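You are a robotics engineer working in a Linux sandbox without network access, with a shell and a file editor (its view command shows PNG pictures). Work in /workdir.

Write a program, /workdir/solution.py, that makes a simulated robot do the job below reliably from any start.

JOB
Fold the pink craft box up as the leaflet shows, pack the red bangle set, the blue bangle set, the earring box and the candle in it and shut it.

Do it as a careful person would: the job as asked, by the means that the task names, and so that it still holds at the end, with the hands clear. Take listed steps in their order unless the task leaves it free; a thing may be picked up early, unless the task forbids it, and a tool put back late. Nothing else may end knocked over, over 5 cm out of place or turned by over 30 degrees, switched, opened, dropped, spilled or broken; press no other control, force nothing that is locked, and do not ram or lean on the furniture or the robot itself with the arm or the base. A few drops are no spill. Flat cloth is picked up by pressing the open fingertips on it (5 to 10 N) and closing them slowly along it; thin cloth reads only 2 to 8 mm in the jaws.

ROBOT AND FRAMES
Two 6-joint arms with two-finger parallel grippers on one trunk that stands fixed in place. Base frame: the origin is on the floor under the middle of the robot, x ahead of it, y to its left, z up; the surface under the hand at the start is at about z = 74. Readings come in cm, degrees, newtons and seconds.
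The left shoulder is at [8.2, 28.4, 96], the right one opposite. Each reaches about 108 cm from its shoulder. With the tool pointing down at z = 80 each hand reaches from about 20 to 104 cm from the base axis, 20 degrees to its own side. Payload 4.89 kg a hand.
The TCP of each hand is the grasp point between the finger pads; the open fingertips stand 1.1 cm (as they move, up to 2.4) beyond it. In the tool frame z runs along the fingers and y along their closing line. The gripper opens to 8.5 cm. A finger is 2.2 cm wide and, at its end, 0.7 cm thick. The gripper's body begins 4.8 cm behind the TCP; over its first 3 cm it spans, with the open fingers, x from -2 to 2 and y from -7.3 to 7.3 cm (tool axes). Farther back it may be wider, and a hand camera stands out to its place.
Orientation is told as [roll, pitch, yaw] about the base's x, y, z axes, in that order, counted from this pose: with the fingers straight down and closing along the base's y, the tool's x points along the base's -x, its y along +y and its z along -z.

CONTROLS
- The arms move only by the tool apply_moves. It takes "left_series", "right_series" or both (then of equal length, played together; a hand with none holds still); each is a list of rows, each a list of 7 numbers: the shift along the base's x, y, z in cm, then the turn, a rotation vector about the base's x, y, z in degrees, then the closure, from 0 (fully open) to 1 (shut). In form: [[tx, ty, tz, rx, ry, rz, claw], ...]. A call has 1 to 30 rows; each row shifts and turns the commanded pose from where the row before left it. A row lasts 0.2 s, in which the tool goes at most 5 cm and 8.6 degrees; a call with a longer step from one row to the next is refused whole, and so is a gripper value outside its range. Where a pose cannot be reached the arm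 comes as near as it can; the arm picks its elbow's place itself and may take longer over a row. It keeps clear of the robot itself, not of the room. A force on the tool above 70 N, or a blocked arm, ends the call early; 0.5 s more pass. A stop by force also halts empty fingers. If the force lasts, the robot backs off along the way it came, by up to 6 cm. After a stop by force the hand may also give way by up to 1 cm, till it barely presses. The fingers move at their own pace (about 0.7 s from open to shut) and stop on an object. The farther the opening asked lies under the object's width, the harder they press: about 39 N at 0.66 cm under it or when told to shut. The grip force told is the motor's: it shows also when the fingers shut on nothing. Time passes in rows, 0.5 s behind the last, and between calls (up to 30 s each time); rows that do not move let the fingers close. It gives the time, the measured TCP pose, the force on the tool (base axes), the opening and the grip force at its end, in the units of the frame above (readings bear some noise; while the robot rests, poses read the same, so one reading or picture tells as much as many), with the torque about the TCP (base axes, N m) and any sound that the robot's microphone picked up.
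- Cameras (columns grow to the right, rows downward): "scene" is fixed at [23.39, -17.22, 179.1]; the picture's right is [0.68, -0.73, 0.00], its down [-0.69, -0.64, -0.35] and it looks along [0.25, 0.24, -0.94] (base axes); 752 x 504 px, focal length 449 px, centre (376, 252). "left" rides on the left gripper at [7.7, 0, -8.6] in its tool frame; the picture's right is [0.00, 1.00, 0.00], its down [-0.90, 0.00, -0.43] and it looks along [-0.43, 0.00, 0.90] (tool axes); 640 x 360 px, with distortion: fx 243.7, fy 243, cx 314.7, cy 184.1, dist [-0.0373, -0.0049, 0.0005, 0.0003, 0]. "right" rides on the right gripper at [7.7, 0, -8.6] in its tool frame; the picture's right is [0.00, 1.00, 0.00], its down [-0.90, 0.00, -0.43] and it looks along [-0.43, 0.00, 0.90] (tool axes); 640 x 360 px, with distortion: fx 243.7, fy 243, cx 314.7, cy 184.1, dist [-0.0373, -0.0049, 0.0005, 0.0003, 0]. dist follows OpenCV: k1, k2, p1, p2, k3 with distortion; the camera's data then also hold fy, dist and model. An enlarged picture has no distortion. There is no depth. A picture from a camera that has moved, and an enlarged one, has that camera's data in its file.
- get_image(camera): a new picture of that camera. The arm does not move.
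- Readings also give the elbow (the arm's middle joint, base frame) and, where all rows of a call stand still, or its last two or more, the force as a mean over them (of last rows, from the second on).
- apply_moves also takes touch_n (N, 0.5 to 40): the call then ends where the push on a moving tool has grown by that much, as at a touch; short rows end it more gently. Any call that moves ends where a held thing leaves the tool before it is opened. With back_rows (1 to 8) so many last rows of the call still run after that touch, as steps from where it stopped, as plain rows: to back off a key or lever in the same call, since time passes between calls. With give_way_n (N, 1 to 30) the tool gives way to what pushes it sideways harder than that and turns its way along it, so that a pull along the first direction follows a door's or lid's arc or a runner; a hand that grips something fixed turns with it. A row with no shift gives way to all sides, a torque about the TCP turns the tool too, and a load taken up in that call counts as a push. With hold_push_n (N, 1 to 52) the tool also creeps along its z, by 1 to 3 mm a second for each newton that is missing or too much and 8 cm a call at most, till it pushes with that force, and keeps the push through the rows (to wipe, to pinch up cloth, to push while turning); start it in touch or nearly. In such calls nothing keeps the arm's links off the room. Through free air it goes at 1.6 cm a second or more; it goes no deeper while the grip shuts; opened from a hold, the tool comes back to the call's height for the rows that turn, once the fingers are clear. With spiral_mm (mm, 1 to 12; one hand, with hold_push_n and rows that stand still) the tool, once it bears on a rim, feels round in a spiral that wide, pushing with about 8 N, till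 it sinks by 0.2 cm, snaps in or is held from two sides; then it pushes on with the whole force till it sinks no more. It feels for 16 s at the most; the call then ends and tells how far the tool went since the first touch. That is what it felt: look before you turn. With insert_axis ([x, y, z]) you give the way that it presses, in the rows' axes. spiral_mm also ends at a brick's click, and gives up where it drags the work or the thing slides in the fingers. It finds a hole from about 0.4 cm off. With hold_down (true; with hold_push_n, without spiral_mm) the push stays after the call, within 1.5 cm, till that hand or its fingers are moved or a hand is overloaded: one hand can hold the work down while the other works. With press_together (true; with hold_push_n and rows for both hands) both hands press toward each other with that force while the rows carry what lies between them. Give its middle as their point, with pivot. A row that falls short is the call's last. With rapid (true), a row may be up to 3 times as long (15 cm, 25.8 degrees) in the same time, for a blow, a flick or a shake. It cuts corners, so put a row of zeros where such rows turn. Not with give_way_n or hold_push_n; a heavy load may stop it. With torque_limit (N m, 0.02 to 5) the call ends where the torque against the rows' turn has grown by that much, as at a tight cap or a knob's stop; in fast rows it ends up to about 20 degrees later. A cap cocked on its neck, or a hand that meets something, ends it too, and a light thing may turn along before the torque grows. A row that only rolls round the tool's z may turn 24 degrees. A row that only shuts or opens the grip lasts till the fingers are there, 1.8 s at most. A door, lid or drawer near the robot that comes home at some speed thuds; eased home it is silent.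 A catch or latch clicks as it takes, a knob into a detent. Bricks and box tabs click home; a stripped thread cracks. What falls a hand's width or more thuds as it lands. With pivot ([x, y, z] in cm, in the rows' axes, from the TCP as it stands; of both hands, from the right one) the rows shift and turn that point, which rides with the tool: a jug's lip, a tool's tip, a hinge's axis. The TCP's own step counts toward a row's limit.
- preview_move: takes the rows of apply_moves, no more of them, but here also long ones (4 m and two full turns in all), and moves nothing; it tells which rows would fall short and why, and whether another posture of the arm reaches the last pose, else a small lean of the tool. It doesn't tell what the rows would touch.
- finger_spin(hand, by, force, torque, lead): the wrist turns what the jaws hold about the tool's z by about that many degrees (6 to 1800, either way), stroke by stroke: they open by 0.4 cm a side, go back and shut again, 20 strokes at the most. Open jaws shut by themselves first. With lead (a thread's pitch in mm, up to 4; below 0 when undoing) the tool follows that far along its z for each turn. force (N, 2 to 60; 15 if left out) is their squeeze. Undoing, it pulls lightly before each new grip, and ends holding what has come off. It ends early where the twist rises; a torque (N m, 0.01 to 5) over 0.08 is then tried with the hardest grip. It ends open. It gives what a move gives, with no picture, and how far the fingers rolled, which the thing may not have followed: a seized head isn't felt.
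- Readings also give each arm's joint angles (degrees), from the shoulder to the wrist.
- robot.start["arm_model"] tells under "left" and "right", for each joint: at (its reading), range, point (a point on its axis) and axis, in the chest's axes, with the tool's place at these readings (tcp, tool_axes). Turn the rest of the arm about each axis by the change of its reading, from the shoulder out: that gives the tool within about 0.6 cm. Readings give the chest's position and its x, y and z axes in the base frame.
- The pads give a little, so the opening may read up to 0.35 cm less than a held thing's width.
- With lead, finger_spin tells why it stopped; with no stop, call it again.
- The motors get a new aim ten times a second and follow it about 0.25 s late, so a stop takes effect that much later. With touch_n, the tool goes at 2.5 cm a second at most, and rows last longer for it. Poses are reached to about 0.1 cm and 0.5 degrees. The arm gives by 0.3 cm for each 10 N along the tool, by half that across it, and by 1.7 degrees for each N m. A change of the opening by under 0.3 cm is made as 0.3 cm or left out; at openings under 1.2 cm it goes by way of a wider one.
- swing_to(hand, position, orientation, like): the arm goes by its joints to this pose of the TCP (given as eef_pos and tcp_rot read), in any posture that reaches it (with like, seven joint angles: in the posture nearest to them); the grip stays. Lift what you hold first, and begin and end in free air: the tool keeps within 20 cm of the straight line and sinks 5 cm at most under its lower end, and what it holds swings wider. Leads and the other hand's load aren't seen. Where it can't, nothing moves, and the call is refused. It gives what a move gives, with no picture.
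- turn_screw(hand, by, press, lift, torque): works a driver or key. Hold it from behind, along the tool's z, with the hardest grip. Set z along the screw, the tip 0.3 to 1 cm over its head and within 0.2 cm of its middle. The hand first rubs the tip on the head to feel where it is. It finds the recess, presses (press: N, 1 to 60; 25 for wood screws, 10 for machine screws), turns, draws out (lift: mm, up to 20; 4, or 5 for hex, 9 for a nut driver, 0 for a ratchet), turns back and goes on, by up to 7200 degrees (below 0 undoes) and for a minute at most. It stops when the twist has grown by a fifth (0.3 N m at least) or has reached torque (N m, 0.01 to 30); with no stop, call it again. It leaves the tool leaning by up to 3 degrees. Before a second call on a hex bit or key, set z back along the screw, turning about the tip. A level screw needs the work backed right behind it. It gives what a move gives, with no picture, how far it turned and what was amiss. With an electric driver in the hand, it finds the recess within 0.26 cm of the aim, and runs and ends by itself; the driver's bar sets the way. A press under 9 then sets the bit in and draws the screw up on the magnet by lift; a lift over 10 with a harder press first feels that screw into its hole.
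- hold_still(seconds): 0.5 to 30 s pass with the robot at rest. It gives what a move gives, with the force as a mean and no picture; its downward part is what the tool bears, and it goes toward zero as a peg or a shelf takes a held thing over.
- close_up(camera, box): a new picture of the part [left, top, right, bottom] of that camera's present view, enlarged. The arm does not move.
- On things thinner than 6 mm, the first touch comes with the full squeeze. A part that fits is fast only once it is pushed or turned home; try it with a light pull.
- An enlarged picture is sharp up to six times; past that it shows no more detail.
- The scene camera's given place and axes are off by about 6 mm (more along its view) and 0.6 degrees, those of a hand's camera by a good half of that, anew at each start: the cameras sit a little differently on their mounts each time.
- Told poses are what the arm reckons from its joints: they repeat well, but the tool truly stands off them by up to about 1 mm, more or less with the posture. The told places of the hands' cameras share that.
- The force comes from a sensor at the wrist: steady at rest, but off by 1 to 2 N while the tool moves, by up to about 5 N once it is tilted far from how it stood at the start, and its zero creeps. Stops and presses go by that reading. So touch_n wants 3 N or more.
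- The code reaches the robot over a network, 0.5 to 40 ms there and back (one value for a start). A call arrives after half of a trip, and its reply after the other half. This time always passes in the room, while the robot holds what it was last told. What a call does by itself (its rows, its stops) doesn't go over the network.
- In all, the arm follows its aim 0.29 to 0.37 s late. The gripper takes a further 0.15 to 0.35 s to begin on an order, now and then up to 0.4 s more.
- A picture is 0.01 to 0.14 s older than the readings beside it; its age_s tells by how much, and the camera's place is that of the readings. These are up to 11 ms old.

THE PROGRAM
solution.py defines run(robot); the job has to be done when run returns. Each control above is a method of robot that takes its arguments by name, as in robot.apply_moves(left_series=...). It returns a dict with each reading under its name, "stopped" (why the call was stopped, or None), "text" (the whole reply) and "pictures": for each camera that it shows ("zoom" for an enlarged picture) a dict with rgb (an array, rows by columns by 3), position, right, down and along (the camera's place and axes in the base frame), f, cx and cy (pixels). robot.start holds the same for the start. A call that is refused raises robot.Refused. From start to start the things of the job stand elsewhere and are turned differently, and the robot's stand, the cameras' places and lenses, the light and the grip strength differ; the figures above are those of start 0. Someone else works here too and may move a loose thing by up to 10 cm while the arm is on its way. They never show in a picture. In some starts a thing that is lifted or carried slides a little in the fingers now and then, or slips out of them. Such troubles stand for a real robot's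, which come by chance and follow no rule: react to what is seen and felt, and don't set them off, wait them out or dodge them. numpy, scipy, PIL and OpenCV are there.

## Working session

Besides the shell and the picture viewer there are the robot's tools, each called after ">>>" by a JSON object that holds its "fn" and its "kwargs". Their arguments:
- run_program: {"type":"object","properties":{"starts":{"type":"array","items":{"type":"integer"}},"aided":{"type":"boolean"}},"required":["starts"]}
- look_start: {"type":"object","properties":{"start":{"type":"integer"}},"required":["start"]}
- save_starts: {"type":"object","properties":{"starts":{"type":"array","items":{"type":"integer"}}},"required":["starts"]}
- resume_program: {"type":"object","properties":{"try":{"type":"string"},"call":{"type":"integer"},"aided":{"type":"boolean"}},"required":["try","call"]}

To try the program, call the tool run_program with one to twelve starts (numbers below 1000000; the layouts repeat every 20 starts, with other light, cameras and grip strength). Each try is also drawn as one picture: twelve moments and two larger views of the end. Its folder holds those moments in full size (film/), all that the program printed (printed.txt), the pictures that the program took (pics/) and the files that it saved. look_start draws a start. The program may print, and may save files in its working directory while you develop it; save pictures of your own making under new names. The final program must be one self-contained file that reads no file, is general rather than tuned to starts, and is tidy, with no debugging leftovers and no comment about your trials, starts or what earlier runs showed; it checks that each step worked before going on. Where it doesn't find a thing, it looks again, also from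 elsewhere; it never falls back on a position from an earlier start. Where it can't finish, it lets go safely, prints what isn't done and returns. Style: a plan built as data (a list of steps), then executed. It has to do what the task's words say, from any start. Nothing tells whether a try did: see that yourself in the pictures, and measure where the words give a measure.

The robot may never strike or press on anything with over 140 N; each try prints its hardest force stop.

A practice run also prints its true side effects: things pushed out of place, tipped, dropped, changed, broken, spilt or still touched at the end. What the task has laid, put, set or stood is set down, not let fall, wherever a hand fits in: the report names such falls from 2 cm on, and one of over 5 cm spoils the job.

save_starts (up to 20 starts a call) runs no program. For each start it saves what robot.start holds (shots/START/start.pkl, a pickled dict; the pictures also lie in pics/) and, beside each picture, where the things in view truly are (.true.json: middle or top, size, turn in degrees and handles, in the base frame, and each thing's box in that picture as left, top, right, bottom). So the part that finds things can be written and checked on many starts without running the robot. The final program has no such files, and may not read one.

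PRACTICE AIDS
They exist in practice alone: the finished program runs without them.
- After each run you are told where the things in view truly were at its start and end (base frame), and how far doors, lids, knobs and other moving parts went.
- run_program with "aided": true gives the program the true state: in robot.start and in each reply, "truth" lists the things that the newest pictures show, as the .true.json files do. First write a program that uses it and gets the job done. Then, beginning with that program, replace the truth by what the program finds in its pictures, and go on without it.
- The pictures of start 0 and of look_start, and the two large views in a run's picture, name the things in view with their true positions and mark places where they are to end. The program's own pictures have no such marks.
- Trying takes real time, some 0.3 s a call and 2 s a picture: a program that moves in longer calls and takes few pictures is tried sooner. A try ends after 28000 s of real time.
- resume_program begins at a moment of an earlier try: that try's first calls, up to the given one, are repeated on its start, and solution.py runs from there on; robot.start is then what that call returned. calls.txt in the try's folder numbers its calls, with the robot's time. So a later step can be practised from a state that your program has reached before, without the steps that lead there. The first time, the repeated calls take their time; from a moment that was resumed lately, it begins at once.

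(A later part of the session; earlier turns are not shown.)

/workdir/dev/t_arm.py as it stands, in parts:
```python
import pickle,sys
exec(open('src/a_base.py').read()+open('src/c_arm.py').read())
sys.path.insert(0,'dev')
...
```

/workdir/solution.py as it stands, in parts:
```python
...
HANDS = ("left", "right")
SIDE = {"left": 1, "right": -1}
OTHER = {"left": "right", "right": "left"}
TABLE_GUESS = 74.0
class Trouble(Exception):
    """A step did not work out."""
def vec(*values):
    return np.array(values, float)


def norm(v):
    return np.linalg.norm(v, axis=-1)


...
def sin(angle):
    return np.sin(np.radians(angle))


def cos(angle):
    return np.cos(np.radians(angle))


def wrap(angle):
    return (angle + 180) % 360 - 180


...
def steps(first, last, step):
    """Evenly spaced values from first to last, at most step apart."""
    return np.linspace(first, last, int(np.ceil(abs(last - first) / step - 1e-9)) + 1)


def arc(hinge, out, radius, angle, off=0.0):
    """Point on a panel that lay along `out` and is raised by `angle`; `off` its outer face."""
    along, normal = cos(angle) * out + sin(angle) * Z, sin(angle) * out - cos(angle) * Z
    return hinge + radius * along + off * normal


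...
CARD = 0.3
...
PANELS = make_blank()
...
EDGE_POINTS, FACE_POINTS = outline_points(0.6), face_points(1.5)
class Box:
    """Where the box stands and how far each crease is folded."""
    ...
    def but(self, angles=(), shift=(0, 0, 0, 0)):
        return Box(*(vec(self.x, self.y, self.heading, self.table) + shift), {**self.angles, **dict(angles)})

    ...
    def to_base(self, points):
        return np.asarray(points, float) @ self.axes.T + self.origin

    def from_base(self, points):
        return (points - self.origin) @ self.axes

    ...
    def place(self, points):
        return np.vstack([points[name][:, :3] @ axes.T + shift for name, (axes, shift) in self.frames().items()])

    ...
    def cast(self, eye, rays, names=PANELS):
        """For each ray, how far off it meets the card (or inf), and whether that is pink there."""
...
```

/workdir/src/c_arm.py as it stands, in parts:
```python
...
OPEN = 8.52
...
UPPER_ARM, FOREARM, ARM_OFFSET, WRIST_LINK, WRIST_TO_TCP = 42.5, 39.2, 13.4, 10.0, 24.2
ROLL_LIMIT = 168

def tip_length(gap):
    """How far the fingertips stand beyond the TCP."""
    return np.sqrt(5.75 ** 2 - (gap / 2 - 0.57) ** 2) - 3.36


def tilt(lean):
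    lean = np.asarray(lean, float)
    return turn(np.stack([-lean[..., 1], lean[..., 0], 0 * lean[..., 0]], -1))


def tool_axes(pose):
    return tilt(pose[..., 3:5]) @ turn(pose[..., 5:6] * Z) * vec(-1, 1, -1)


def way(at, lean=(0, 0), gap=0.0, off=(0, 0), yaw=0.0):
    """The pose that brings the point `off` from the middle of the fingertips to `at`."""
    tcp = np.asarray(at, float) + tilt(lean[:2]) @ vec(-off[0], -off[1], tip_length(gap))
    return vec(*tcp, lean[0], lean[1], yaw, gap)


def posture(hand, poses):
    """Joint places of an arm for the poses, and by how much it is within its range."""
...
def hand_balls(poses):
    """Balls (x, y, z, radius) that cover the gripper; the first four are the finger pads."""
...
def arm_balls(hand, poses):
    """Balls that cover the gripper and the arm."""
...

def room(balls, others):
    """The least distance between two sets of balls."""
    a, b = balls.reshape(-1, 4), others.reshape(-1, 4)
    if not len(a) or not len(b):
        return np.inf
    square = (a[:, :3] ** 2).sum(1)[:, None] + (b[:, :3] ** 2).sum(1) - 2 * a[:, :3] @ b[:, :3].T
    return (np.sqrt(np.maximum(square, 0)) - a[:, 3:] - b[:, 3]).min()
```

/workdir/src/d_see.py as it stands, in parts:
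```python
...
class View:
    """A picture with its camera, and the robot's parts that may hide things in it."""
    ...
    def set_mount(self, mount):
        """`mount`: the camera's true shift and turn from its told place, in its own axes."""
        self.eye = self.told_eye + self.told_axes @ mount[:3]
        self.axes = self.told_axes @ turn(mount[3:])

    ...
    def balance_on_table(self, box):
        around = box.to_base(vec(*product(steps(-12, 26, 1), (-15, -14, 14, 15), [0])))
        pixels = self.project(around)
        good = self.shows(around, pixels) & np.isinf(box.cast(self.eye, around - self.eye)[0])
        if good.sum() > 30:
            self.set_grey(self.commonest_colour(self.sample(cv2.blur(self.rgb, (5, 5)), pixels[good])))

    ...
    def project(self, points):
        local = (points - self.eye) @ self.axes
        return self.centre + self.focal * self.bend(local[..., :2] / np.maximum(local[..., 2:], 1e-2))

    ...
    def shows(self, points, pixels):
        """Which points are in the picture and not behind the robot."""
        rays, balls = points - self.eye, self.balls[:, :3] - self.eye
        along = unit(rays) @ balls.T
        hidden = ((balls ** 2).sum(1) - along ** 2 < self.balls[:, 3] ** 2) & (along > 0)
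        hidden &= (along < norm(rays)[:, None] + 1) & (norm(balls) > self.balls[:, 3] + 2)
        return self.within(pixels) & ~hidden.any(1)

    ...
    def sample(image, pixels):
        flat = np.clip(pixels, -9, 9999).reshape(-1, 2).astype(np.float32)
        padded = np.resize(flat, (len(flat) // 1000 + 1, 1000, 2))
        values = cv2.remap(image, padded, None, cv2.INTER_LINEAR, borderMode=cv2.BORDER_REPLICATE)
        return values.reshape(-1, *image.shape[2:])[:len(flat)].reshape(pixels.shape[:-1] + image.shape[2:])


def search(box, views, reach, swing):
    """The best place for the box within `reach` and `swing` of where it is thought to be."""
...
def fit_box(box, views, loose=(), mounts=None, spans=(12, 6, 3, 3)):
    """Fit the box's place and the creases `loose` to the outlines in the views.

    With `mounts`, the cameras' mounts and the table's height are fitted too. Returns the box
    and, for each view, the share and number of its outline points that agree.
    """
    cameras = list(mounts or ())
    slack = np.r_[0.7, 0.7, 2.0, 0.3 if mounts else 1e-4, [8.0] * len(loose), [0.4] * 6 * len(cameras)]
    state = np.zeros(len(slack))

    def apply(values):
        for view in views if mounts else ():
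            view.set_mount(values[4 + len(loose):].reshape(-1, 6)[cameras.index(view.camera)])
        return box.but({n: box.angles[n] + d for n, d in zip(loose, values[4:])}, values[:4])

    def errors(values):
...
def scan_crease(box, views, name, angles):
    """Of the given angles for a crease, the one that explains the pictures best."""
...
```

View /tmp/m.png

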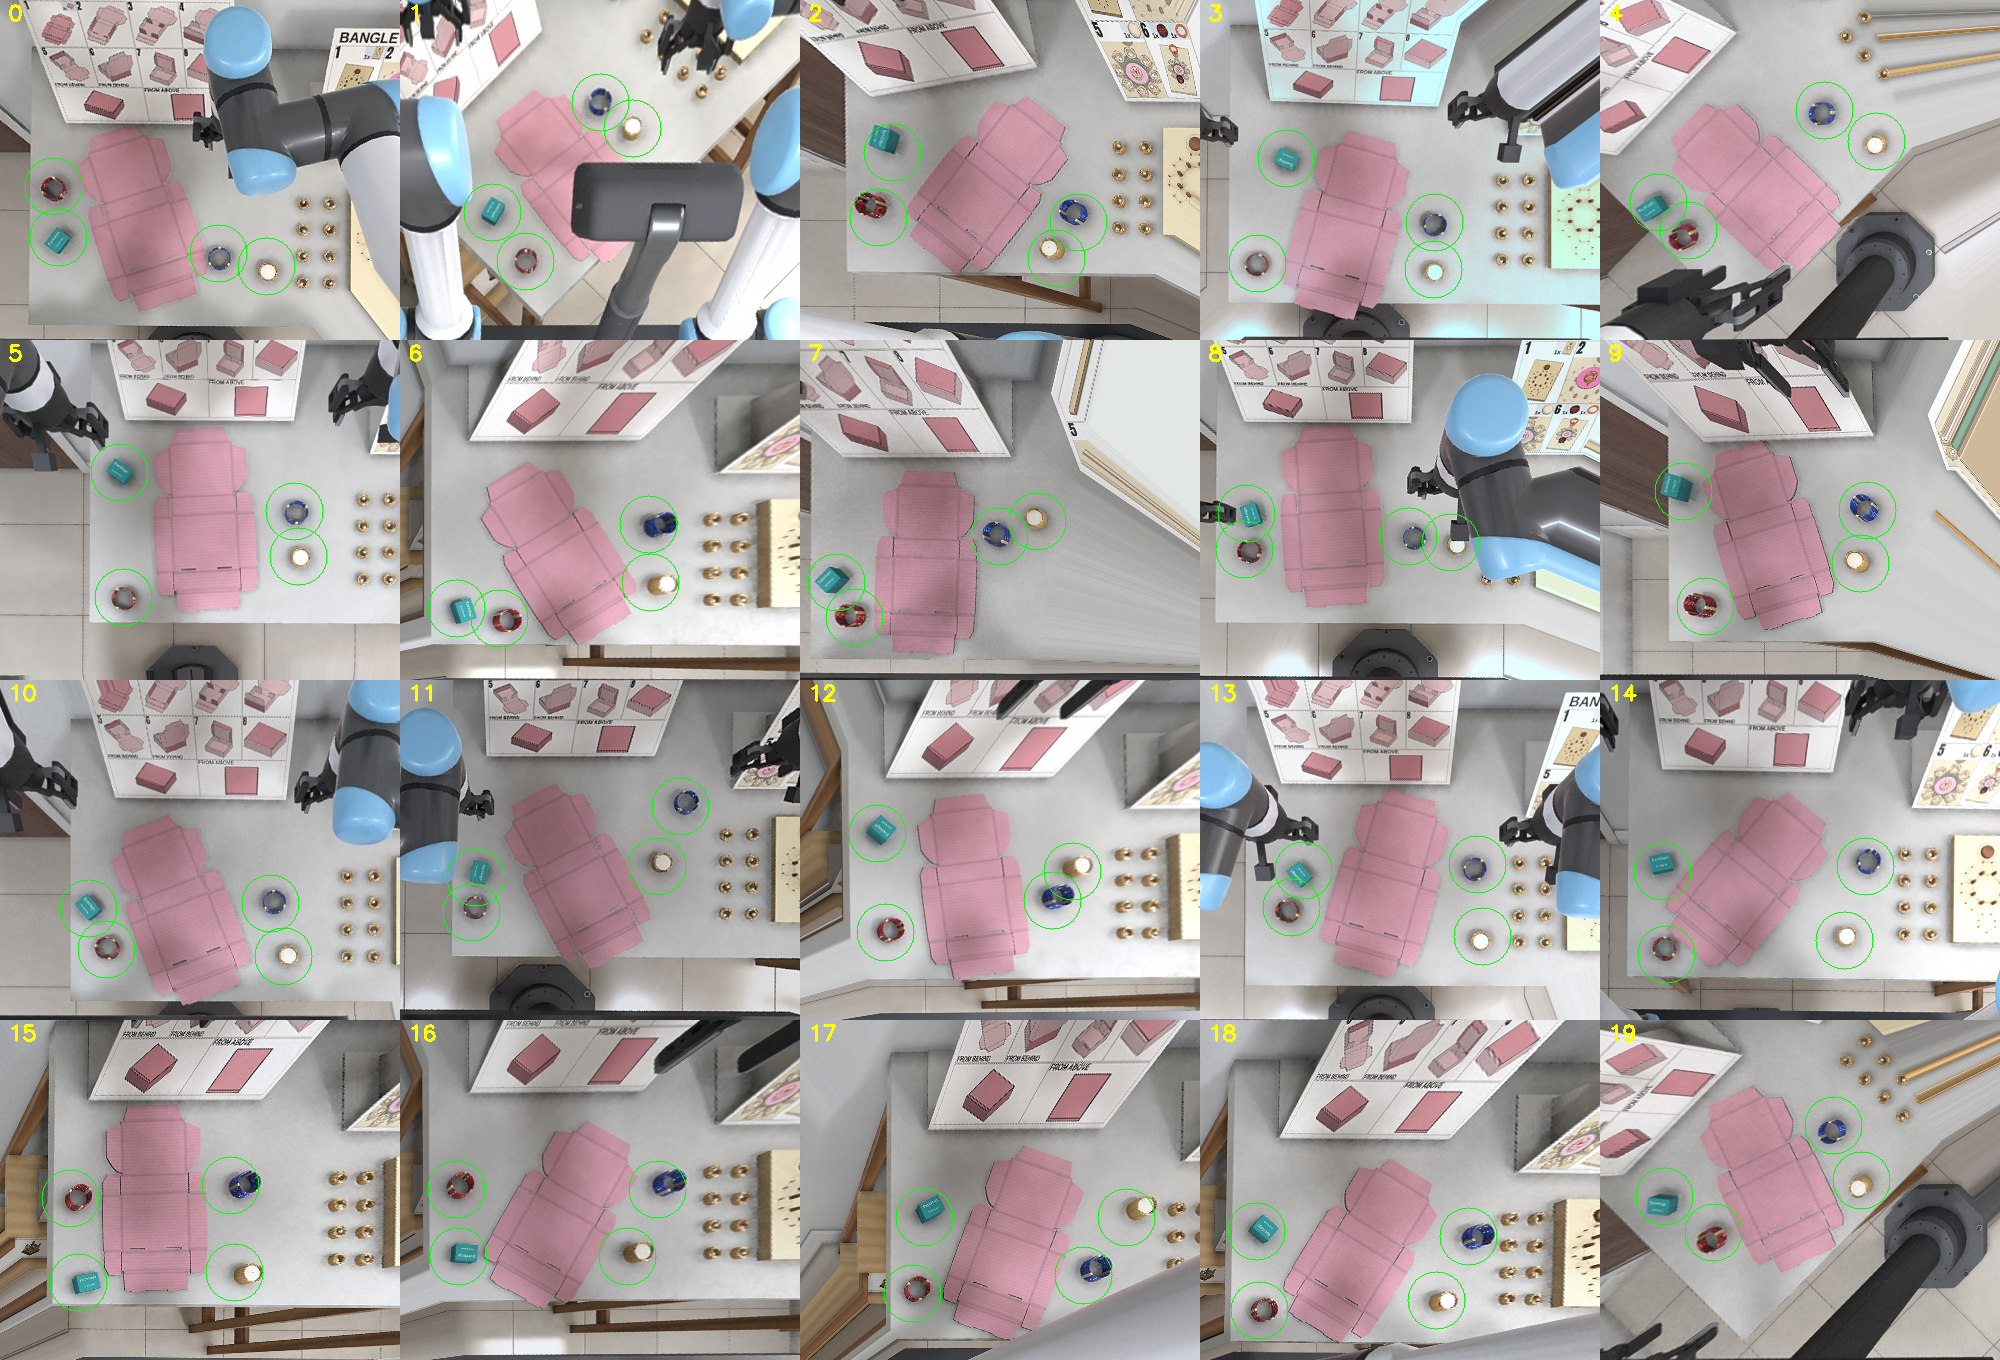

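```bash
cd /workdir; python - <<'E'
p='src/c_arm.py'; s=open(p).read()
s=s.replace("ROLL_LIMIT = 168","ROLL_LIMIT = 162")
s=s[:s.index("def room(")]+'''def room(balls, others):
    """For each set of balls, its least distance from the other balls."""
    a, b = balls.reshape(-1, 4).astype(np.float32), others.reshape(-1, 4).astype(np.float32)
    square = (a[:, :3] ** 2).sum(1)[:, None] + (b[:, :3] ** 2).sum(1) - 2 * a[:, :3] @ b[:, :3].T
    distance = (np.sqrt(np.maximum(square, 0)) - b[:, 3]).min(1, initial=99) - a[:, 3]
    return distance.reshape(len(balls), -1).min(1)


'''
open(p,'w').write(s)
E
cat > src/e_gift.py <<'E'
# ----------------------------------------------------------------------------- the gifts
# A gift's outline is a rounded rectangle. It is coloured all over, except for what shows
# inside a `wall` at the top and down to the share `hollow` of its height. `spot` is its
# place in the box.

Kind = namedtuple("Kind", "length width height corner wall hollow hue spread spot")
KINDS = {"red bangle set": Kind(5.6, 5.6, 1.8, 2.8, 0.35, 1, 360, 13, (-2.3, 3.2)),
         "blue bangle set": Kind(5.6, 5.6, 1.8, 2.8, 0.35, 1, 228, 20, (2.62, -3.2)),
         "earring box": Kind(5.2, 4.0, 1.9, 0.1, 9, 0, 183, 18, (3.3, 3.5)),
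         "candle": Kind(4.8, 4.8, 1.8, 2.4, 0.4, 0, 35, 14, (-2.7, -3.6))}
LEVELS = np.linspace(1, 0, 5)
WINDOW = vec(*[(x, y, 0) for x, y in product(steps(-4.2, 4.2, 0.2), repeat=2) if np.hypot(x, y) < 4.2])


def colour_map(view, kind, in_box):
    """How much each pixel has the gift's colour, from 0 to 1. Shaded card is nearly red."""
    hue, saturation, value = cv2.split(cv2.cvtColor(cv2.GaussianBlur(view.colour, (0, 0), 0.7), cv2.COLOR_RGB2HSV))
    least = 0.2 if abs(wrap(kind.hue)) > 20 else 0.4 if in_box else 0.26
    return (np.clip((saturation * value / (value + 6) - least) / 0.12, 0, 1)
            * np.clip((kind.spread - abs(wrap(hue - kind.hue))) / 5, 0, 1))


class Gift:
    """A gift's place: its middle, the way its length points and the height of its foot."""

    def __init__(self, kind, x, y, yaw, foot):
        self.kind, self.at, self.yaw, self.foot = kind, vec(x, y), yaw, foot
        self.round = kind.length == kind.width

    def distance(self, points):
        """How far points (x, y) are outside the outline."""
        kind, axes = self.kind, vec((cos(self.yaw), -sin(self.yaw)), (sin(self.yaw), cos(self.yaw)))
        over = abs((points - self.at) @ axes) - vec(kind.length, kind.width) / 2 + kind.corner
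        return (np.hypot(*np.maximum(over, 0).T).T + np.minimum(np.maximum(over[..., 0], over[..., 1]), 0)
                - kind.corner)

    def balls(self):
        """Balls that fill the gift."""
        grid = vec(*product(steps(-2.4, 2.4, 0.6), repeat=2)) + self.at
        grid = grid[self.distance(grid) < -0.7]
        return np.c_[grid, np.full(len(grid), self.foot + 1), np.full(len(grid), 0.9)]

    def cover(self, crossings, blur):
        """How much of its colour shows along rays, given where these cross its levels."""
        distance = self.distance(crossings)
        through = distance[1 - LEVELS <= self.kind.hollow].max(0) + self.kind.wall
        return np.clip(0.5 + np.minimum(-distance.min(0), through) / blur, 0, 1)

    def window(self, view, colour, box, every):
        """The unhidden rays around the gift: where they cross its levels, and their colour."""
        points = WINDOW[::every] + vec(*self.at, self.foot + self.kind.height / 2)
        points = points[view.shows(points, view.project(points))]
        points = points[box.cast(view.eye, points - view.eye)[0] > 1]
        share = (self.foot + self.kind.height * LEVELS[:, None] - view.eye[2]) / (points[:, 2] - view.eye[2])
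        return (view.eye + share[..., None] * (points - view.eye))[..., :2], view.sample(colour, view.project(points))


def fit_gift(gift, views, colours, box):
    """Fit a gift to the views. Returns it and how well its colour agrees, from 0 to 1."""
    def placed(values):
        return Gift(gift.kind, values[0], values[1], 20 * values[2], gift.foot)

    for blur, every in ((0.8, 4), (0.25, 1 + len(views) // 4)):
        windows = [gift.window(view, colour, box, every) for view, colour in zip(views, colours)]
        crossings, seen = np.hstack([w[0] for w in windows]), np.hstack([w[1] for w in windows])
        if len(seen) * every < 0.5 * len(WINDOW):
            return gift, 0.0
        yaws = [gift.yaw] if gift.round or blur < 0.5 else steps(0, 165, 15)
        start = min((vec(*gift.at, yaw / 20) for yaw in yaws),
                    key=lambda values: abs(placed(values).cover(crossings, blur) - seen).sum())
        gift = placed(start + least_squares(lambda d: np.r_[placed(start + d).cover(crossings, blur) - seen, 0.1 * d],
                                            np.zeros(3), method="lm", xtol=1e-3, ftol=1e-3, max_nfev=30).x)
        cover = gift.cover(crossings, blur)
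        agreement = np.minimum(cover, seen).sum() / max(np.maximum(cover, seen).sum(), 150 / every)
        if agreement < 0.25:
            break
    return gift, agreement


def find_gift(kind, views, box, near, reach, in_box=False):
    """The best match for a gift within `reach` of a point, and how well it agrees."""
    colours, guesses = [colour_map(view, kind, in_box) for view in views], []
    foot = box.table + CARD * in_box
    for view, colour in zip(views, colours):
        grow = int(np.clip(0.5 * view.focal[0] / (view.eye[2] - foot), 2, 10)) * 2 + 1
        stats = cv2.connectedComponentsWithStats(cv2.dilate((colour > 0.5).astype(np.uint8), np.ones((grow, grow))))[2]
        rays = view.rays(stats[1:, :2] + stats[1:, 2:4] / 2)
        lengths = (foot + 1 - view.eye[2]) / np.minimum(rays[:, 2], -0.05)
        spots = (view.eye + lengths[:, None] * rays)[:, :2]
        sizes = (stats[1:, 2:4].max(1) - grow) * lengths / view.focal[0]
        for spot in spots[(sizes > 3.2) & (sizes < 16) & (norm(spots - near) < reach)]:
            if all(norm(spot - other) > 1.5 for other in guesses):
                guesses.append(spot)
    found = [fit_gift(Gift(kind, *spot, 0, foot), views, colours, box) for spot in guesses]
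    return max(found + [(None, 0.01)], key=lambda match: match[1])


E
cat > src/f_move.py <<'E'
# ----------------------------------------------------------------------------- moving

FAST = 4.5


class Rig:
    """The robot's two hands, moved by poses in the base frame."""

    def __init__(self, robot):
        self.robot, self.reading, self.heard, self.carrier = robot, dict(robot.start), "", None
        self.pose = {hand: vec(0, 0, 0, 0, 0, 0, self.reading[hand + "_gripper_width"]) for hand in HANDS}
        self.mounts = {camera: np.zeros(6) for camera in (*HANDS, "scene")}
        for hand in HANDS:
            self.sync(hand)

    def measured(self, hand):
        axes = Rotation.from_euler("xyz", self.reading[hand + "_tcp_rot"], degrees=True).as_matrix()
        lean = np.degrees(axes[:2, 2] / np.sinc(np.arccos(min(axes[2, 2], 1)) / np.pi))
        spin = tilt(lean).T @ axes
        pose = vec(*self.reading[hand + "_eef_pos"], *lean, np.degrees(np.arctan2(spin[1, 0], spin[0, 0])),
                   self.reading[hand + "_gripper_width"])
        pose[5] = self.pose[hand][5] + wrap(pose[5] - self.pose[hand][5])
        return pose

    def sync(self, hand):
        """Go on from where the hand truly is."""
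        self.pose[hand] = np.r_[self.measured(hand)[:6], self.pose[hand][6]]

    def balls(self, hand):
        return arm_balls(hand, self.measured(hand)[None])[0]

    def view(self, camera, picture=None):
        picture = picture or self.robot.get_image(camera=camera)["pictures"][camera]
        return View(camera, picture, self.mounts[camera], np.vstack([self.balls(hand) for hand in HANDS]))

    def track(self, paths, speed, still=0):
        """The poses, row by row, that take the hands through their paths side by side."""
        chains = {hand: np.vstack([self.pose[hand], path]) for hand, path in paths.items()}
        legs = np.array([np.diff(chain, axis=0) for chain in chains.values()])
        turning = np.hypot(1.05 * norm(legs[..., 3:5]), legs[..., 5])
        counts = np.ceil(np.maximum(norm(legs[..., :3]) / speed, turning / 7.5).max(0) + 1e-9).astype(int)
        times = np.concatenate([[0]] + [k + np.arange(1, n + 1) / n for k, n in enumerate(counts)]
                               + [[len(counts)] * still])
        return {hand: np.stack([np.interp(times, np.arange(len(chain)), c) for c in chain.T], 1)
                for hand, chain in chains.items()}

    @staticmethod
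    def rows(track):
        axes = tool_axes(track)
        turns = Rotation.from_matrix(axes[1:] @ axes[:-1].transpose(0, 2, 1)).as_rotvec(degrees=True)
        return np.c_[np.diff(track[:, :3], axis=0), turns, np.clip(1 - track[1:, 6] / OPEN, 0, 1)].round(5).tolist()

    def play(self, paths, speed=FAST, still=0, **options):
        """Move the hands, `speed` cm a row at most. Returns whether a touch ended the move."""
        tracks = self.track(paths, speed, still)
        for first in range(0, len(next(iter(tracks.values()))) - 1, 30):
            parts = {hand: track[first:first + 31] for hand, track in tracks.items()}
            reply = self.robot.apply_moves(**{h + "_series": self.rows(part) for h, part in parts.items()}, **options)
            self.reading = {**self.reading, **reply}
            self.heard += "".join(line for line in reply["text"].splitlines() if "heard" in line)
            stop = reply["stopped"] or ""
            row = int((re.findall(r"row (\d+)", stop) or [30])[0])
            for hand, part in parts.items():
                self.pose[hand] = part[:row + 1][-1].copy()
                if stop:
                    self.sync(hand)
            if "as was asked" in stop:
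                return True
            if "left the tool" in stop and not self.carrier:
                rest = {hand: track[min(first + row, len(track) - 1):] for hand, track in tracks.items()}
                return self.play(rest, speed, **options)
            if stop:
                raise Trouble(stop.split(";")[0])
        return False


class Hand:
    """One hand at work: it keeps a yaw in the box frame and is moved by ways in that frame."""

    def __init__(self, job, name, yaw):
        self.job, self.rig, self.name, self.yaw = job, job.rig, name, yaw

    def poses(self, ways):
        poses = self.job.box.poses(ways)
        now = self.rig.pose[self.name][5]
        poses[:, 5] = now + wrap(poses[:, 5] + self.yaw - now)
        return poses

    def go(self, ways, speed=2.0, still=0, **options):
        return self.rig.play({self.name: self.poses(ways)}, speed, still, **options)

    def shift(self, by, speed=2.0, still=0, **options):
        goal = self.rig.pose[self.name] + np.r_[self.job.box.axes @ by, 0, 0, 0, 0]
        return self.rig.play({self.name: [goal]}, speed, still, **options)

    def grip(self, gap):
        """Set the opening; returns the opening that came about."""
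        self.rig.play({self.name: [np.r_[self.rig.pose[self.name][:6], gap]]}, still=2)
        return self.rig.measured(self.name)[6]

    def rise(self, by):
        self.shift(by * Z, 2.5)
        self.rig.sync(self.name)

    def force(self):
        return vec(*self.rig.reading[self.name + "_force"]) @ self.job.box.axes

    def tip(self, off=0 * U):
        """Where the point `off` from the middle of the fingertips truly is."""
        pose, box = self.rig.measured(self.name), self.job.box
        return box.from_base(pose[:3] + tilt(pose[3:5]) @ (box.axes @ off - tip_length(pose[6]) * Z))


E
cat > src/g_job.py <<'E'
# ----------------------------------------------------------------------------- planning

LEAFLET_SLOPE, LEAFLET_HEIGHT = 0.72, 28.0
BEAM_FRONT, BEAM_TOP = 16.5, 80.0
FINGER_BALLS = 12
PARK = {hand: vec(42, 33 * side, 96, 0, 0, 0, OPEN) for hand, side in SIDE.items()}
# Room that a hand likes to have: to its joint limits, the robot's beam, the leaflet, the
# gifts, the box and the other arm.
COMFORT = vec(4, 1, 2, 1.5, 1.5, 3)

# Ways of doing one thing: for each, a path of poses in the box frame and what it costs.
Options = namedtuple("Options", "paths costs")


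def options(paths, yaws, costs=None):
    """Each path with each yaw; long paths are thinned out."""
    paths = np.array(paths, float)
    paths = paths[:, np.linspace(0, paths.shape[1] - 1, min(paths.shape[1], 16)).round().astype(int)]
    return Options(np.vstack([paths + yaw * np.eye(7)[5] for yaw in yaws]),
                   np.tile(np.zeros(len(paths)) if costs is None else costs, len(yaws)))


def raised(pose, by):
    return pose + by * np.eye(7)[2]


def strain(clearances, comfort):
    """The cost of tight room; no room costs without end."""
    return np.where(clearances < 0, np.inf, 3 * (np.maximum(comfort - clearances, 0) / comfort) ** 2)


class Job:
    """What is known of the scene, and moves that keep clear of it."""

    def __init__(self, robot):
        self.rig = Rig(robot)
        self.box = Box(48, 0, 0, TABLE_GUESS)
        self.fence = np.zeros((0, 3))
        self.gifts, self.packed = {}, set()

    def set_fence(self):
        """The leaflet's stand leans back from somewhere behind all that lies on the table."""
        if not len(self.fence):
            self.fence = vec(*[(cos(a), sin(a), -999) for a in self.box.heading + steps(-40, 40, 20)])
        seen = np.vstack([self.box.place(EDGE_POINTS), self.gift_balls()[:, :3]])[:, :2]
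        self.fence[:, 2] = np.maximum(self.fence[:, 2], (seen @ self.fence[:, :2].T).max(0) + 0.5)

    def gift_balls(self):
        return np.vstack([gift.balls() for gift in self.gifts.values()] + [np.zeros((0, 4))])

    def clearances(self, hand, poses, card, touching=False):
        """For each pose, the room to the joint limits, the beam, the leaflet, the gifts and `card`."""
        balls = hand_balls(poses)
        if self.rig.carrier == hand:
            load = poses[:, None, :3] + vec((1.9, 0, 1.7), (-1.9, 0, 1.7)) @ tool_axes(poses).transpose(0, 2, 1)
            balls = np.hstack([balls, np.concatenate([load, np.ones((len(poses), 2, 1))], 2)])
        x, z, radius = balls[..., 0], balls[..., 2], balls[..., 3]
        height = z - self.box.table
        beam = np.hypot(np.maximum(x - BEAM_FRONT, 0), np.maximum(z - BEAM_TOP, 0)) - radius
        beam[:, :FINGER_BALLS] -= 1.5
        slant = (self.fence[:, 2] - balls[..., :2] @ self.fence[:, :2].T).min(-1, initial=99) + LEAFLET_SLOPE * height
        leaflet = np.maximum(slant / np.hypot(1, LEAFLET_SLOPE), height - LEAFLET_HEIGHT) - radius + 2
        return np.stack([posture(hand, poses)["spare"], beam.min(1), leaflet.min(1), room(balls, self.gift_balls()) + 0.5,
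                         room(balls[:, FINGER_BALLS * touching:], card) + 0.3], 1)

    def rate(self, hand, choices, card, touching):
        """The options' paths for this hand in the base frame, and their whole costs."""
        paths = self.box.poses(choices.paths).reshape(choices.paths.shape)
        roll = paths[:, 0, 5] - posture(hand, paths[:, 0])["swing"]
        paths[..., 5] += (wrap(roll) - roll)[:, None]
        least = self.clearances(hand, paths.reshape(-1, 7), card, touching).reshape(len(paths), -1, 5).min(1)
        travel = paths[:, 0] - self.rig.pose[hand]
        return paths, (choices.costs + strain(least, COMFORT[:5]).sum(1) + abs(roll - (roll - wrap(roll))) / 300
                       + np.maximum(norm(travel[:, :3]) / 4.5, abs(travel[:, 5]) / 7.5) / 40)

    def choose(self, works, helps=None, states=(), hands=HANDS, both_touch=False):
        """Share a task out between the hands, with the box as it is and in the other `states`.

        Returns (hand, first pose, option's number) for the working hand, then for the helping one.
        """
        card = np.vstack([self.box.but(state).balls() for state in ({}, *states)])
        best, plan = np.inf, None
        for hand in hands:
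            paths, costs = self.rate(hand, works, self.box.balls(), True)
            if helps is None:
                if costs.min() < best:
                    best, plan = costs.min(), [(hand, paths[costs.argmin(), 0], costs.argmin())]
                continue
            other = OTHER[hand]
            its_paths, its_costs = self.rate(other, helps, self.box.balls() if both_touch else card, both_touch)
            its_balls = arm_balls(other, its_paths.reshape(-1, 7)).reshape(len(its_paths), -1, 4)
            for k in np.argsort(costs):
                some = np.flatnonzero(costs[k] + its_costs < best)
                if len(some):
                    apart = room(its_balls[some], arm_balls(hand, paths[k]))
                    totals = costs[k] + its_costs[some] + 2 * strain(apart, COMFORT[5])
                    if totals.min() < best:
                        j = some[totals.argmin()]
                        best, plan = totals.min(), [(hand, paths[k, 0], k), (other, its_paths[j, 0], j)]
        if plan is None:
            raise Trouble("there is no room for the hands")
        return plan

    def route(self, hand, goal):
        """A way through free air from where the hand is to the pose `goal`, or None."""
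        start, card, others = self.rig.pose[hand], self.box.balls(), self.rig.balls(OTHER[hand])

        def measure(poses):
            return np.c_[self.clearances(hand, poses, card), room(arm_balls(hand, poses), others)].min(0)

        def moved(pose, height, aside):
            return pose + vec(0, aside * SIDE[hand], max(0, self.box.table + height - pose[2]), 0, 0, 0, 0)

        if measure(goal[None])[5] < 0:
            return None
        wanted = np.minimum(np.minimum(measure(start[None]), measure(goal[None])) - 0.4, (1, 0.5, 2, 2, 1.8, 2))
        detours = sorted(product((0, 10, 15, 24, 33), (0, 8, 18, 30)),
                         key=lambda d: d[0] * (9 if self.rig.carrier else 1) + 1.5 * d[1])
        best = -0.8, None
        for height, aside in detours:
            path = [moved(start, height, 0), moved(start, height, aside),
                    moved(goal, height, aside), moved(goal, height, 0), goal]
            path = [p for p, after in zip(path, path[1:]) if (p != after).any() and (p != start).any()] + [goal]
            margin = (measure(self.rig.track({hand: path}, 2.5)[hand]) - wanted).min()
            if margin >= 0:
                return path
            best = max(best, (margin, path), key=lambda b: b[0])
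        return best[1]

    def fly(self, hand, goal, make_way=True):
        """Bring a hand to a pose in free air and let it come to rest."""
        for _ in range(3):
            path = self.route(hand, goal)
            if path is None and make_way:
                self.park(OTHER[hand])
                path = self.route(hand, goal)
            if path is None:
                raise Trouble(f"no free way for the {hand} hand")
            self.rig.play({hand: path}, 3.0 if self.rig.carrier else FAST, still=1)
            self.rig.sync(hand)
            if norm(self.rig.pose[hand][:3] - goal[:3]) < 0.6 and abs(self.rig.pose[hand] - goal)[3:6].max() < 3:
                return
        raise Trouble(f"the {hand} hand does not get to its place")

    def park(self, hand):
        yaw, gap = self.rig.pose[hand][5:]
        self.fly(hand, np.r_[PARK[hand][:5], np.clip(yaw, -100, 100), gap], make_way=False)

    def arrive(self, plan):
        """Bring the hands to their first poses, the one that is in the other's way first."""
        order = list(plan)
        if len(order) > 1 and self.route(*order[0][:2]) is None:
            order.reverse()
        for hand, pose, _ in order + order[:-1]:
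            if norm(self.rig.pose[hand] - pose) > 3 or abs(self.rig.pose[hand] - pose)[[0, 1, 2, 6]].max() > 0.7:
                self.fly(hand, pose)

    def take_places(self, works, helps=None, **conditions):
        """Bring the hands over their places and look; begin anew where the box has been moved.

        Returns the hands, each with its option's number in `choice`.
        """
        for _ in range(3):
            plan, before = self.choose(works, helps, **conditions), self.box
            self.arrive(plan)
            self.look()
            if norm(self.box.origin - before.origin) < 1.2 and abs(self.box.heading - before.heading) < 4:
                return [Hand(self, hand, choices.paths[k], k) for (hand, _, k), choices in zip(plan, (works, helps))]
        raise Trouble("the box does not stay in one place")

    def views(self, cameras=HANDS):
        views = [self.rig.view(camera) for camera in cameras]
        for view in views:
            view.balance_on_table(self.box)
        return views

    def look(self, *creases):
        """Bring the box's place and folds up to date; `creases` may stand at any angle."""
        def fitted(box):
            box, shares, counts = fit_box(box, views, [name for name in PANELS if box.angles[name] or name in creases])
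            return box, counts.sum() / max((counts / np.maximum(shares, 0.01)).sum(), 80)

        views = self.views()
        box, share = fitted(self.box)
        for name in creases:
            trial = box.but({name: scan_crease(box, views, name, steps(0, 120, 10))})
            if abs(trial.angles[name] - box.angles[name]) > 15:
                box, share = fitted(trial)
        if share < 0.6:
            box, share = max((box, share), fitted(search(box, views + self.views(["scene"]), 12, 30)), key=lambda f: f[1])
        if share < 0.4:
            raise Trouble("the box is not seen where it should be")
        self.box = box
        return [box.angles[name] for name in creases]


E
python - <<'E'
p='/workdir/src/f_move.py'; s=open(p).read()
s=s.replace('''    """One hand at work: it keeps a yaw in the box frame and is moved by ways in that frame."""

    def __init__(self, job, name, yaw):
        self.job, self.rig, self.name, self.yaw = job, job.rig, name, yaw
''','''    """One hand at work: it keeps its chosen path's yaw and is moved by ways in the box frame."""

    def __init__(self, job, name, path, choice):
        self.job, self.rig, self.name, self.choice = job, job.rig, name, choice
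        self.yaw, self.path = path[0, 5], path - path[0, 5] * np.eye(7)[5]
''')
open(p,'w').write(s)
p='/workdir/src/g_job.py'; s=open(p).read()
s=s.replace("abs(roll - (roll - wrap(roll))) / 300","abs(wrap(roll)) / 300")
open(p,'w').write(s)
E
cat > src/h_fold.py <<'E'
# ----------------------------------------------------------------------------- folding
# One hand pins the card to the table. The other pries a panel up by its cut edge with the
# rubber of one finger, then folds it over with shut fingers. A crease springs back by about
# half, so each is folded far beyond the angle it is to keep.

ALONG_V, ALONG_U = (0, 180), (90, -90)
HOVER = 6.5
FRONT_CREASE, BACK_CREASE = vec(-7.17, 0, CARD / 2), vec(7.17, 0, CARD / 2)
ROLL_CREASE, INNER_LENGTH = vec(-12, 0, CARD / 2), 4.65
FRONT_WALL_AT = -6.85


def pin_options(spots):
    """Shut fingers over any of the spots, leaning any way."""
    paths, costs = [], []
    for (rank, spot), lean, towards in product(enumerate(spots), (20, 30), steps(0, 315, 45)):
        low = way((*spot, CARD + 0.35 + 1.2 * sin(lean)), lean * vec(cos(towards), sin(towards)))
        paths.append([raised(low, HOVER - 1), low])
        costs.append(0.4 * rank + lean / 30 + (towards % 90) / 150)
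    return options(paths, ALONG_V + ALONG_U, costs)


def pin(hand, push):
    """Hold the card down at the hand's chosen spot."""
    hand.go(hand.path)
    for _ in range(3):
        hand.shift(0 * Z, still=5, hold_push_n=push, hold_down=True, insert_axis=[0, 0, -1])
        if hand.force()[2] > 0.75 * push:
            break
    if hand.force()[2] < 0.5 * push or hand.tip()[2] > 1.6:
        raise Trouble("the card is not held down")


def pry_way(hinge, out, radius, angle):
    return way(arc(hinge, out, radius, angle), 4.5 * out, 6, 3 * out)


def pry_ways(hinge, out, length, top):
    low = pry_way(hinge * (1, 1, 0), out, length + 0.8, 0)
    return [raised(low, HOVER), low] + [pry_way(hinge, out, length, a) for a in steps(0, top, 30)]


def pry(hand, hinge, out, length, top):
    """Press the outer finger on the panel's edge and swing it up by `top`."""
    hover, low = pry_ways(hinge, out, length, top)[:2]
    hand.go([hover, raised(low, 0.6)])
    free = hand.force()
    touched = hand.go([raised(low, -0.5)], 0.15, touch_n=3)
    hinge = vec(*hinge[:2], hand.tip(3 * out)[2] - 0.03)
    if not touched or hinge[2] > 0.28:
        raise Trouble("the finger does not get down beside the card")
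    radius = length - 0.5
    for _ in range(4):
        hand.go([pry_way(hinge, out, radius, 0)], 0.4, still=1)
        push = (hand.force() - free) @ out
        if push > 11:
            break
        radius -= (13 - push) / 20
    else:
        raise Trouble("the card's edge is not felt")
    crept = (hand.tip(3 * out) - hinge) @ out - length
    hinge = hinge + crept * out
    hand.go([pry_way(hinge, out, radius - crept, a) for a in steps(5, top, 5)]
            + [pry_way(hinge, out, length + 1.2, top - 10)], 0.6)


def fold_ways(hinge, out, length, top):
    """Shut fingers come under a pried panel and fold it to `top`."""
    points = [arc(hinge, out, length + 1.5, 0) + 3.5 * Z, arc(hinge, out, length + 0.6, 0) + 0.35 * Z]
    for angle in steps(15, top, 7.5):
        point = arc(hinge, out, length, angle, 0.15) - 1.1 * min(1, angle / 30) * Z
        points.append(point if angle < 90 else arc(hinge, out, length - 1.1, angle, 0.15))
    return [way(np.maximum(point, (-99, -99, 0.4)), 15 * out, 0, -0.7 * out) for point in points]


def fold(hand, hinge, out, length, top):
    ways = fold_ways(hinge, out, length, top)
    hand.go(ways[1:], 0.8, still=3)
    back = [arc(hinge, out, length - 1.1, a, 0.15) for a in steps(top, top / 2, 12)]
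    back += [arc(hinge, out, length - 1.1, top / 2, 1.5)]
    ways = [way(point, 15 * out, 0, -0.7 * out) for point in back]
    hand.go(ways + [raised(ways[-1], 5)], 1.5)


def clear_spot(job, hinges, out, length):
    """Of these points on a crease, the first at whose edge the gifts leave room for a finger."""
    poses = job.box.poses([pry_ways(hinge, out, length, 0)[1] for hinge in hinges])
    poses[:, 5] += 90 * abs(out[0])
    return hinges[np.minimum(room(hand_balls(poses), job.gift_balls()), 1.0).argmax()]


def crease(job, name, top, rests, shifts, pins, push):
    """Fold a flat panel so that it rests within the angles `rests`."""
    panel = PANELS[name]
    out, across = panel.out, abs(np.cross(panel.out, Z))
    hinge = clear_spot(job, [panel.hinge + shift * across for shift in shifts], out, panel.length)
    spots = [(hinge - depth * out)[:2] for depth in pins]
    folding = fold_ways(hinge, out, panel.length, top)
    works = options([pry_ways(hinge, out, panel.length, 60) + folding[::2]], ALONG_U if out[0] else ALONG_V)
    worker, holder = job.take_places(works, pin_options(spots), states=[{name: 90}, {name: 135}, {name: top}])
    pin(holder, push)
    if job.box.angles[name] < 15:
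        pry(worker, hinge, out, panel.length, 60)
        job.box.angles[name] = 28.0
    worker.go(folding[:1], still=3)
    job.rig.sync(worker.name)
    if job.look(name)[0] < 12:
        raise Trouble(f"the {name} slipped off the finger")
    fold(worker, hinge, out, panel.length, top)
    job.box.angles[name] = top * 0.54
    holder.rise(HOVER + 2)
    angle = job.look(name)[0]
    if not rests[0] <= angle <= rests[1]:
        raise Trouble(f"the {name} rests at {angle:.0f} degrees")


def fold_side(job, side):
    crease(job, side + " side", 165, (76, 105), (0, 2, -2, 3.5, -3.5), (11, 9.5, 12.5), 32)


def fold_wing(job, side):
    crease(job, side + " wing", 175, (86, 110), (1.2, 0, 2.4, 3.4, -0.6), (10.7, 9.2, 12), 38)


def fold_flap(job):
    crease(job, "flap", 125, (48, 80), (0, 2, -2), (11.4, 9.5, 15), 34)


def ear_ways(end, side, wall, top, yaw=0):
    """Shut fingers swing an ear in; `end` is -1 at the front and 1 at the back."""
    up, inward = vec(0, side * cos(wall), sin(wall)), vec(0, -side * sin(wall), cos(wall))
    hinge = vec(end * 6.85, side * 8.15, CARD / 2) + 2.2 * up

    def at(angle, away=0.0):
        along, behind = cos(angle) * end * U + sin(angle) * inward, sin(angle) * end * U - cos(angle) * inward
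        thickness = 1.1 * abs(sin(angle + yaw)) + 0.75 * abs(cos(angle + yaw))
        return way(hinge + 4 * along + (0.15 + thickness + away) * behind, (90 - wall) * side * V)

    back = [at(angle) for angle in steps(top, 70, 15)]
    return ([raised(at(0, 1), 5), at(0, 1)] + [at(angle) for angle in steps(0, top, 10)] + 4 * [at(top)]
            + back + [raised(back[-1], 5)])


def fold_ears(job, side):
    """Fold a side's ears in, then set the side upright again."""
    s, wall = SIDE[side], side + " side"
    ears = {f"{side} front ear": (-1, 160), f"{side} back ear": (1, 165)}
    upright = [way((0, s * v, z), 15 * s * V) for v, z in ((11.5, 8), (11.5, 3.2), (8.85, 3.2), (11.5, 3.2), (11.5, 8))]
    path = [w for end, top in ears.values() for w in ear_ways(end, s, job.box.angles[wall], top)[::4]] + upright[:3]
    states = [dict.fromkeys(ears, angle) for angle in (90, 130)]
    worker, holder = job.take_places(options([path], ALONG_V), pin_options([(0, -s * 3), (0, -s * 4.5)]), states=states)
    pin(holder, 34)
    for name, (end, top) in ears.items():
        if job.box.angles[name] < 78:
            ways = ear_ways(end, s, job.box.angles[wall], top)
            worker.go(ways[:1], 3)
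            worker.go(ways[1:], 1.5)
            job.box.angles[name] = top * 0.55
    worker.go(upright[:2], 3)
    worker.go(upright[2:], 1.0)
    job.box.angles[wall] = 89.0
    holder.rise(HOVER + 2)
    angles = job.look(*ears)
    if min(angles) < 78 or job.box.angles[wall] < 83:
        raise Trouble(f"the {side} ears do not stand square")


def slide(job, distance):
    """Take the box by a side wall and slide it along u."""
    paths = [[way((u, s * 8.15, z), gap=2.6) for u, z in ((0, HOVER + 1), (0, 2.5), (distance, 2.5))] for s in (1, -1)]
    hand, = job.take_places(options(paths, ALONG_V))
    hand.go(hand.path[:2])
    hand.grip(0)
    hand.shift(distance * U, 0.8)
    job.box = job.box.but(shift=(*job.box.axes[:2, 0] * distance, 0, 0))
    hand.grip(2.6)
    hand.rise(6)
    job.look()


def free_front(job):
    """Slide the blank back where the robot's beam leaves no room at its front edge."""
    def beam_room(distance):
        poses = job.box.poses([pry_way(ROLL_CREASE * (1, 1, 0) + distance * U, -U, INNER_LENGTH + 1.2, 0)])
        return job.clearances("left", poses + 90 * np.eye(7)[5], np.zeros((0, 4)))[0, 1]

    if beam_room(0) < 0.3:
        slide(job, next((d for d in steps(0.5, 12, 0.5) if beam_room(d) > 0.7), 12))
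    if beam_room(0) < 0:
        raise Trouble("the front edge is too near the robot")


def free_back(job):
    """Draw the box forward, so that the hands have room between its flap and the leaflet."""
    def missing():
        reach = (job.box.place(EDGE_POINTS)[:, :2] @ job.fence[:, :2].T).max(0)
        return 4 - ((job.fence[:, 2] - reach) / (job.fence[:, :2] @ job.box.axes[:2, 0])).min()

    if missing() > 0.7:
        slide(job, -min(missing(), 10))
    if missing() > 1.2:
        raise Trouble("the box did not slide forward")


def on_inner_wall(front, roll, radius, off):
    """Point on the inner wall, with the front wall at `front` and the inner wall rolled by `roll`."""
    crest = arc(arc(FRONT_CREASE, -U, 4.55, front), -U, 0.63, front + roll / 2)
    return arc(crest, -U, radius, front + roll, off)


def front_pins():
    return pin_options([(3, 0), (4.5, 0), (3, 2), (3, -2), (1.5, 0)])


def raise_front(job):
    """Pry the inner wall up, take it and raise the front wall with it."""
    hinge = clear_spot(job, [ROLL_CREASE + shift * V for shift in (0, 1.4, -1.4)], -U, INNER_LENGTH)
    aside = hinge[1] * V
    taking = [way(vec(-17.6, hinge[1], z), -4.5 * U, 6, -3 * U) for z in (3.5, 0.45)]
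    for angle in steps(15, 87, 6):
        gap = np.interp(angle, (40, 87), (6, 1.6))
        point = arc(hinge, -U, INNER_LENGTH, angle, 0.15) - np.interp(angle, (55, 87), (1.6, 2.1)) * Z
        taking.append(way(np.maximum(point, (-99, -99, 0.45)), -np.interp(angle, (60, 87), (4.5, 0)) * U, gap, -gap / 2 * U))
    taking.append(np.r_[way(vec(-12.1, 0, 2.7) + aside)[:6], 1.6])
    carrying = []
    for angle in steps(0, 90, 6):
        inner, link = np.interp(angle, (60, 90), (90, 110)), np.interp(angle, (0, 60, 90), (65, 92, 115))
        crest = arc(arc(FRONT_CREASE + aside, -U, 4.55, angle), -U, 0.63, link)
        carrying.append(way(arc(crest, -U, 2.1, inner), (inner - 90) * U))
    works = options([pry_ways(hinge, -U, INNER_LENGTH, 60) + taking[::4] + carrying[::3]], ALONG_U)
    worker, holder = job.take_places(works, front_pins())
    pin(holder, 34)
    if job.box.angles["wall top"] < 15:
        pry(worker, hinge, -U, INNER_LENGTH, 78)
        job.box.angles.update({"wall top": 27.0, "inner wall": 3.0})
    worker.go(taking[:1], 1.5)
    job.rig.sync(worker.name)
    if job.look("wall top")[0] < 12:
        raise Trouble("the inner wall slipped off the finger")
    worker.go(taking[1:], 1.5)
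    if worker.grip(0) < 0.12:
        raise Trouble("the inner wall is not between the fingers")
    worker.go(carrying + carrying[:7:-2])
    worker.grip(3.8)
    worker.rise(5)
    job.box.angles.update({"front wall": 43.0, "wall top": 33.0, "inner wall": 4.0})
    holder.rise(HOVER + 2)
    if job.look("front wall")[0] < 28:
        raise Trouble("the front wall does not stand up")


def roll_front(job):
    """Push the inner wall over the front ears and down, and squeeze the two walls together."""
    rear = 2.25 * U
    rolling = [way(at, -10 * U, 3.8, rear) for at in ((-14.5, 0, 11), (-14.5, 0, 6.4), (-8, 0, 6.8))]
    rolling += [way(on_inner_wall(90, roll, 3.1, 0.45), -np.interp(roll, (20, 60, 90, 120), (10, 25, 25, 12)) * U, 3.8, rear)
                for roll in steps(34, 118, 7)]
    closing = [way((-7.32, 0, z), -lean * U, gap, -gap / 2 * U)
               for gap, z, lean in ((3.2, 2.6, 8), (2.4, 2, 4), (2.3, 2, -3), (2.2, 2, -8))]
    squeezing = [np.r_[way((FRONT_WALL_AT, 0, z), lean * U)[:6], 0.5] for z, lean in ((1.9, 8), (2.3, 0), (0.8, 0))]
    worker, holder = job.take_places(options([rolling[::2] + closing + squeezing], ALONG_U), front_pins())
    pin(holder, 30)
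    worker.go(rolling[:2])
    worker.go(rolling[2:], 0.7)
    job.box.angles.update({"front wall": 90.0, "wall top": 75.0, "inner wall": 105.0})
    for pose in closing:
        worker.go([pose], 0.4, still=2)
    width = worker.go(squeezing[:1], 0.3, still=5) or job.rig.measured(worker.name)[6]
    if width < 1.4:
        worker.go(3 * squeezing[1:2], 0.2)
        worker.go(squeezing[2:], 0.25, still=1)
    worker.grip(3)
    worker.rise(8)
    holder.rise(HOVER + 2)
    if job.look("front wall")[0] < 80:
        raise Trouble("the front wall springs open again")


def lock_front(job):
    """Pinch the double wall and press on its top till the tabs click into their slots."""
    def pinch(s, z):
        return np.r_[way((FRONT_WALL_AT, 3 * s, z), 12 * s * V)[:6], 2.5]

    def press(s, z):
        return way((-6.6, -5.5 * s, z), -25 * s * V)

    works = options([[pinch(s, 8), pinch(s, 1.8)] for s in (1, -1)], ALONG_U)
    helps = options([[press(s, 8), press(s, 5.6)] for s in (1, -1)], ALONG_U)
    pincher, presser = job.take_places(works, helps, both_touch=True)
    job.rig.heard = ""
    pincher.go(pincher.path, 1.5)
    pincher.grip(0.3)
    presser.go(presser.path, 1.0)
    for _ in range(6):
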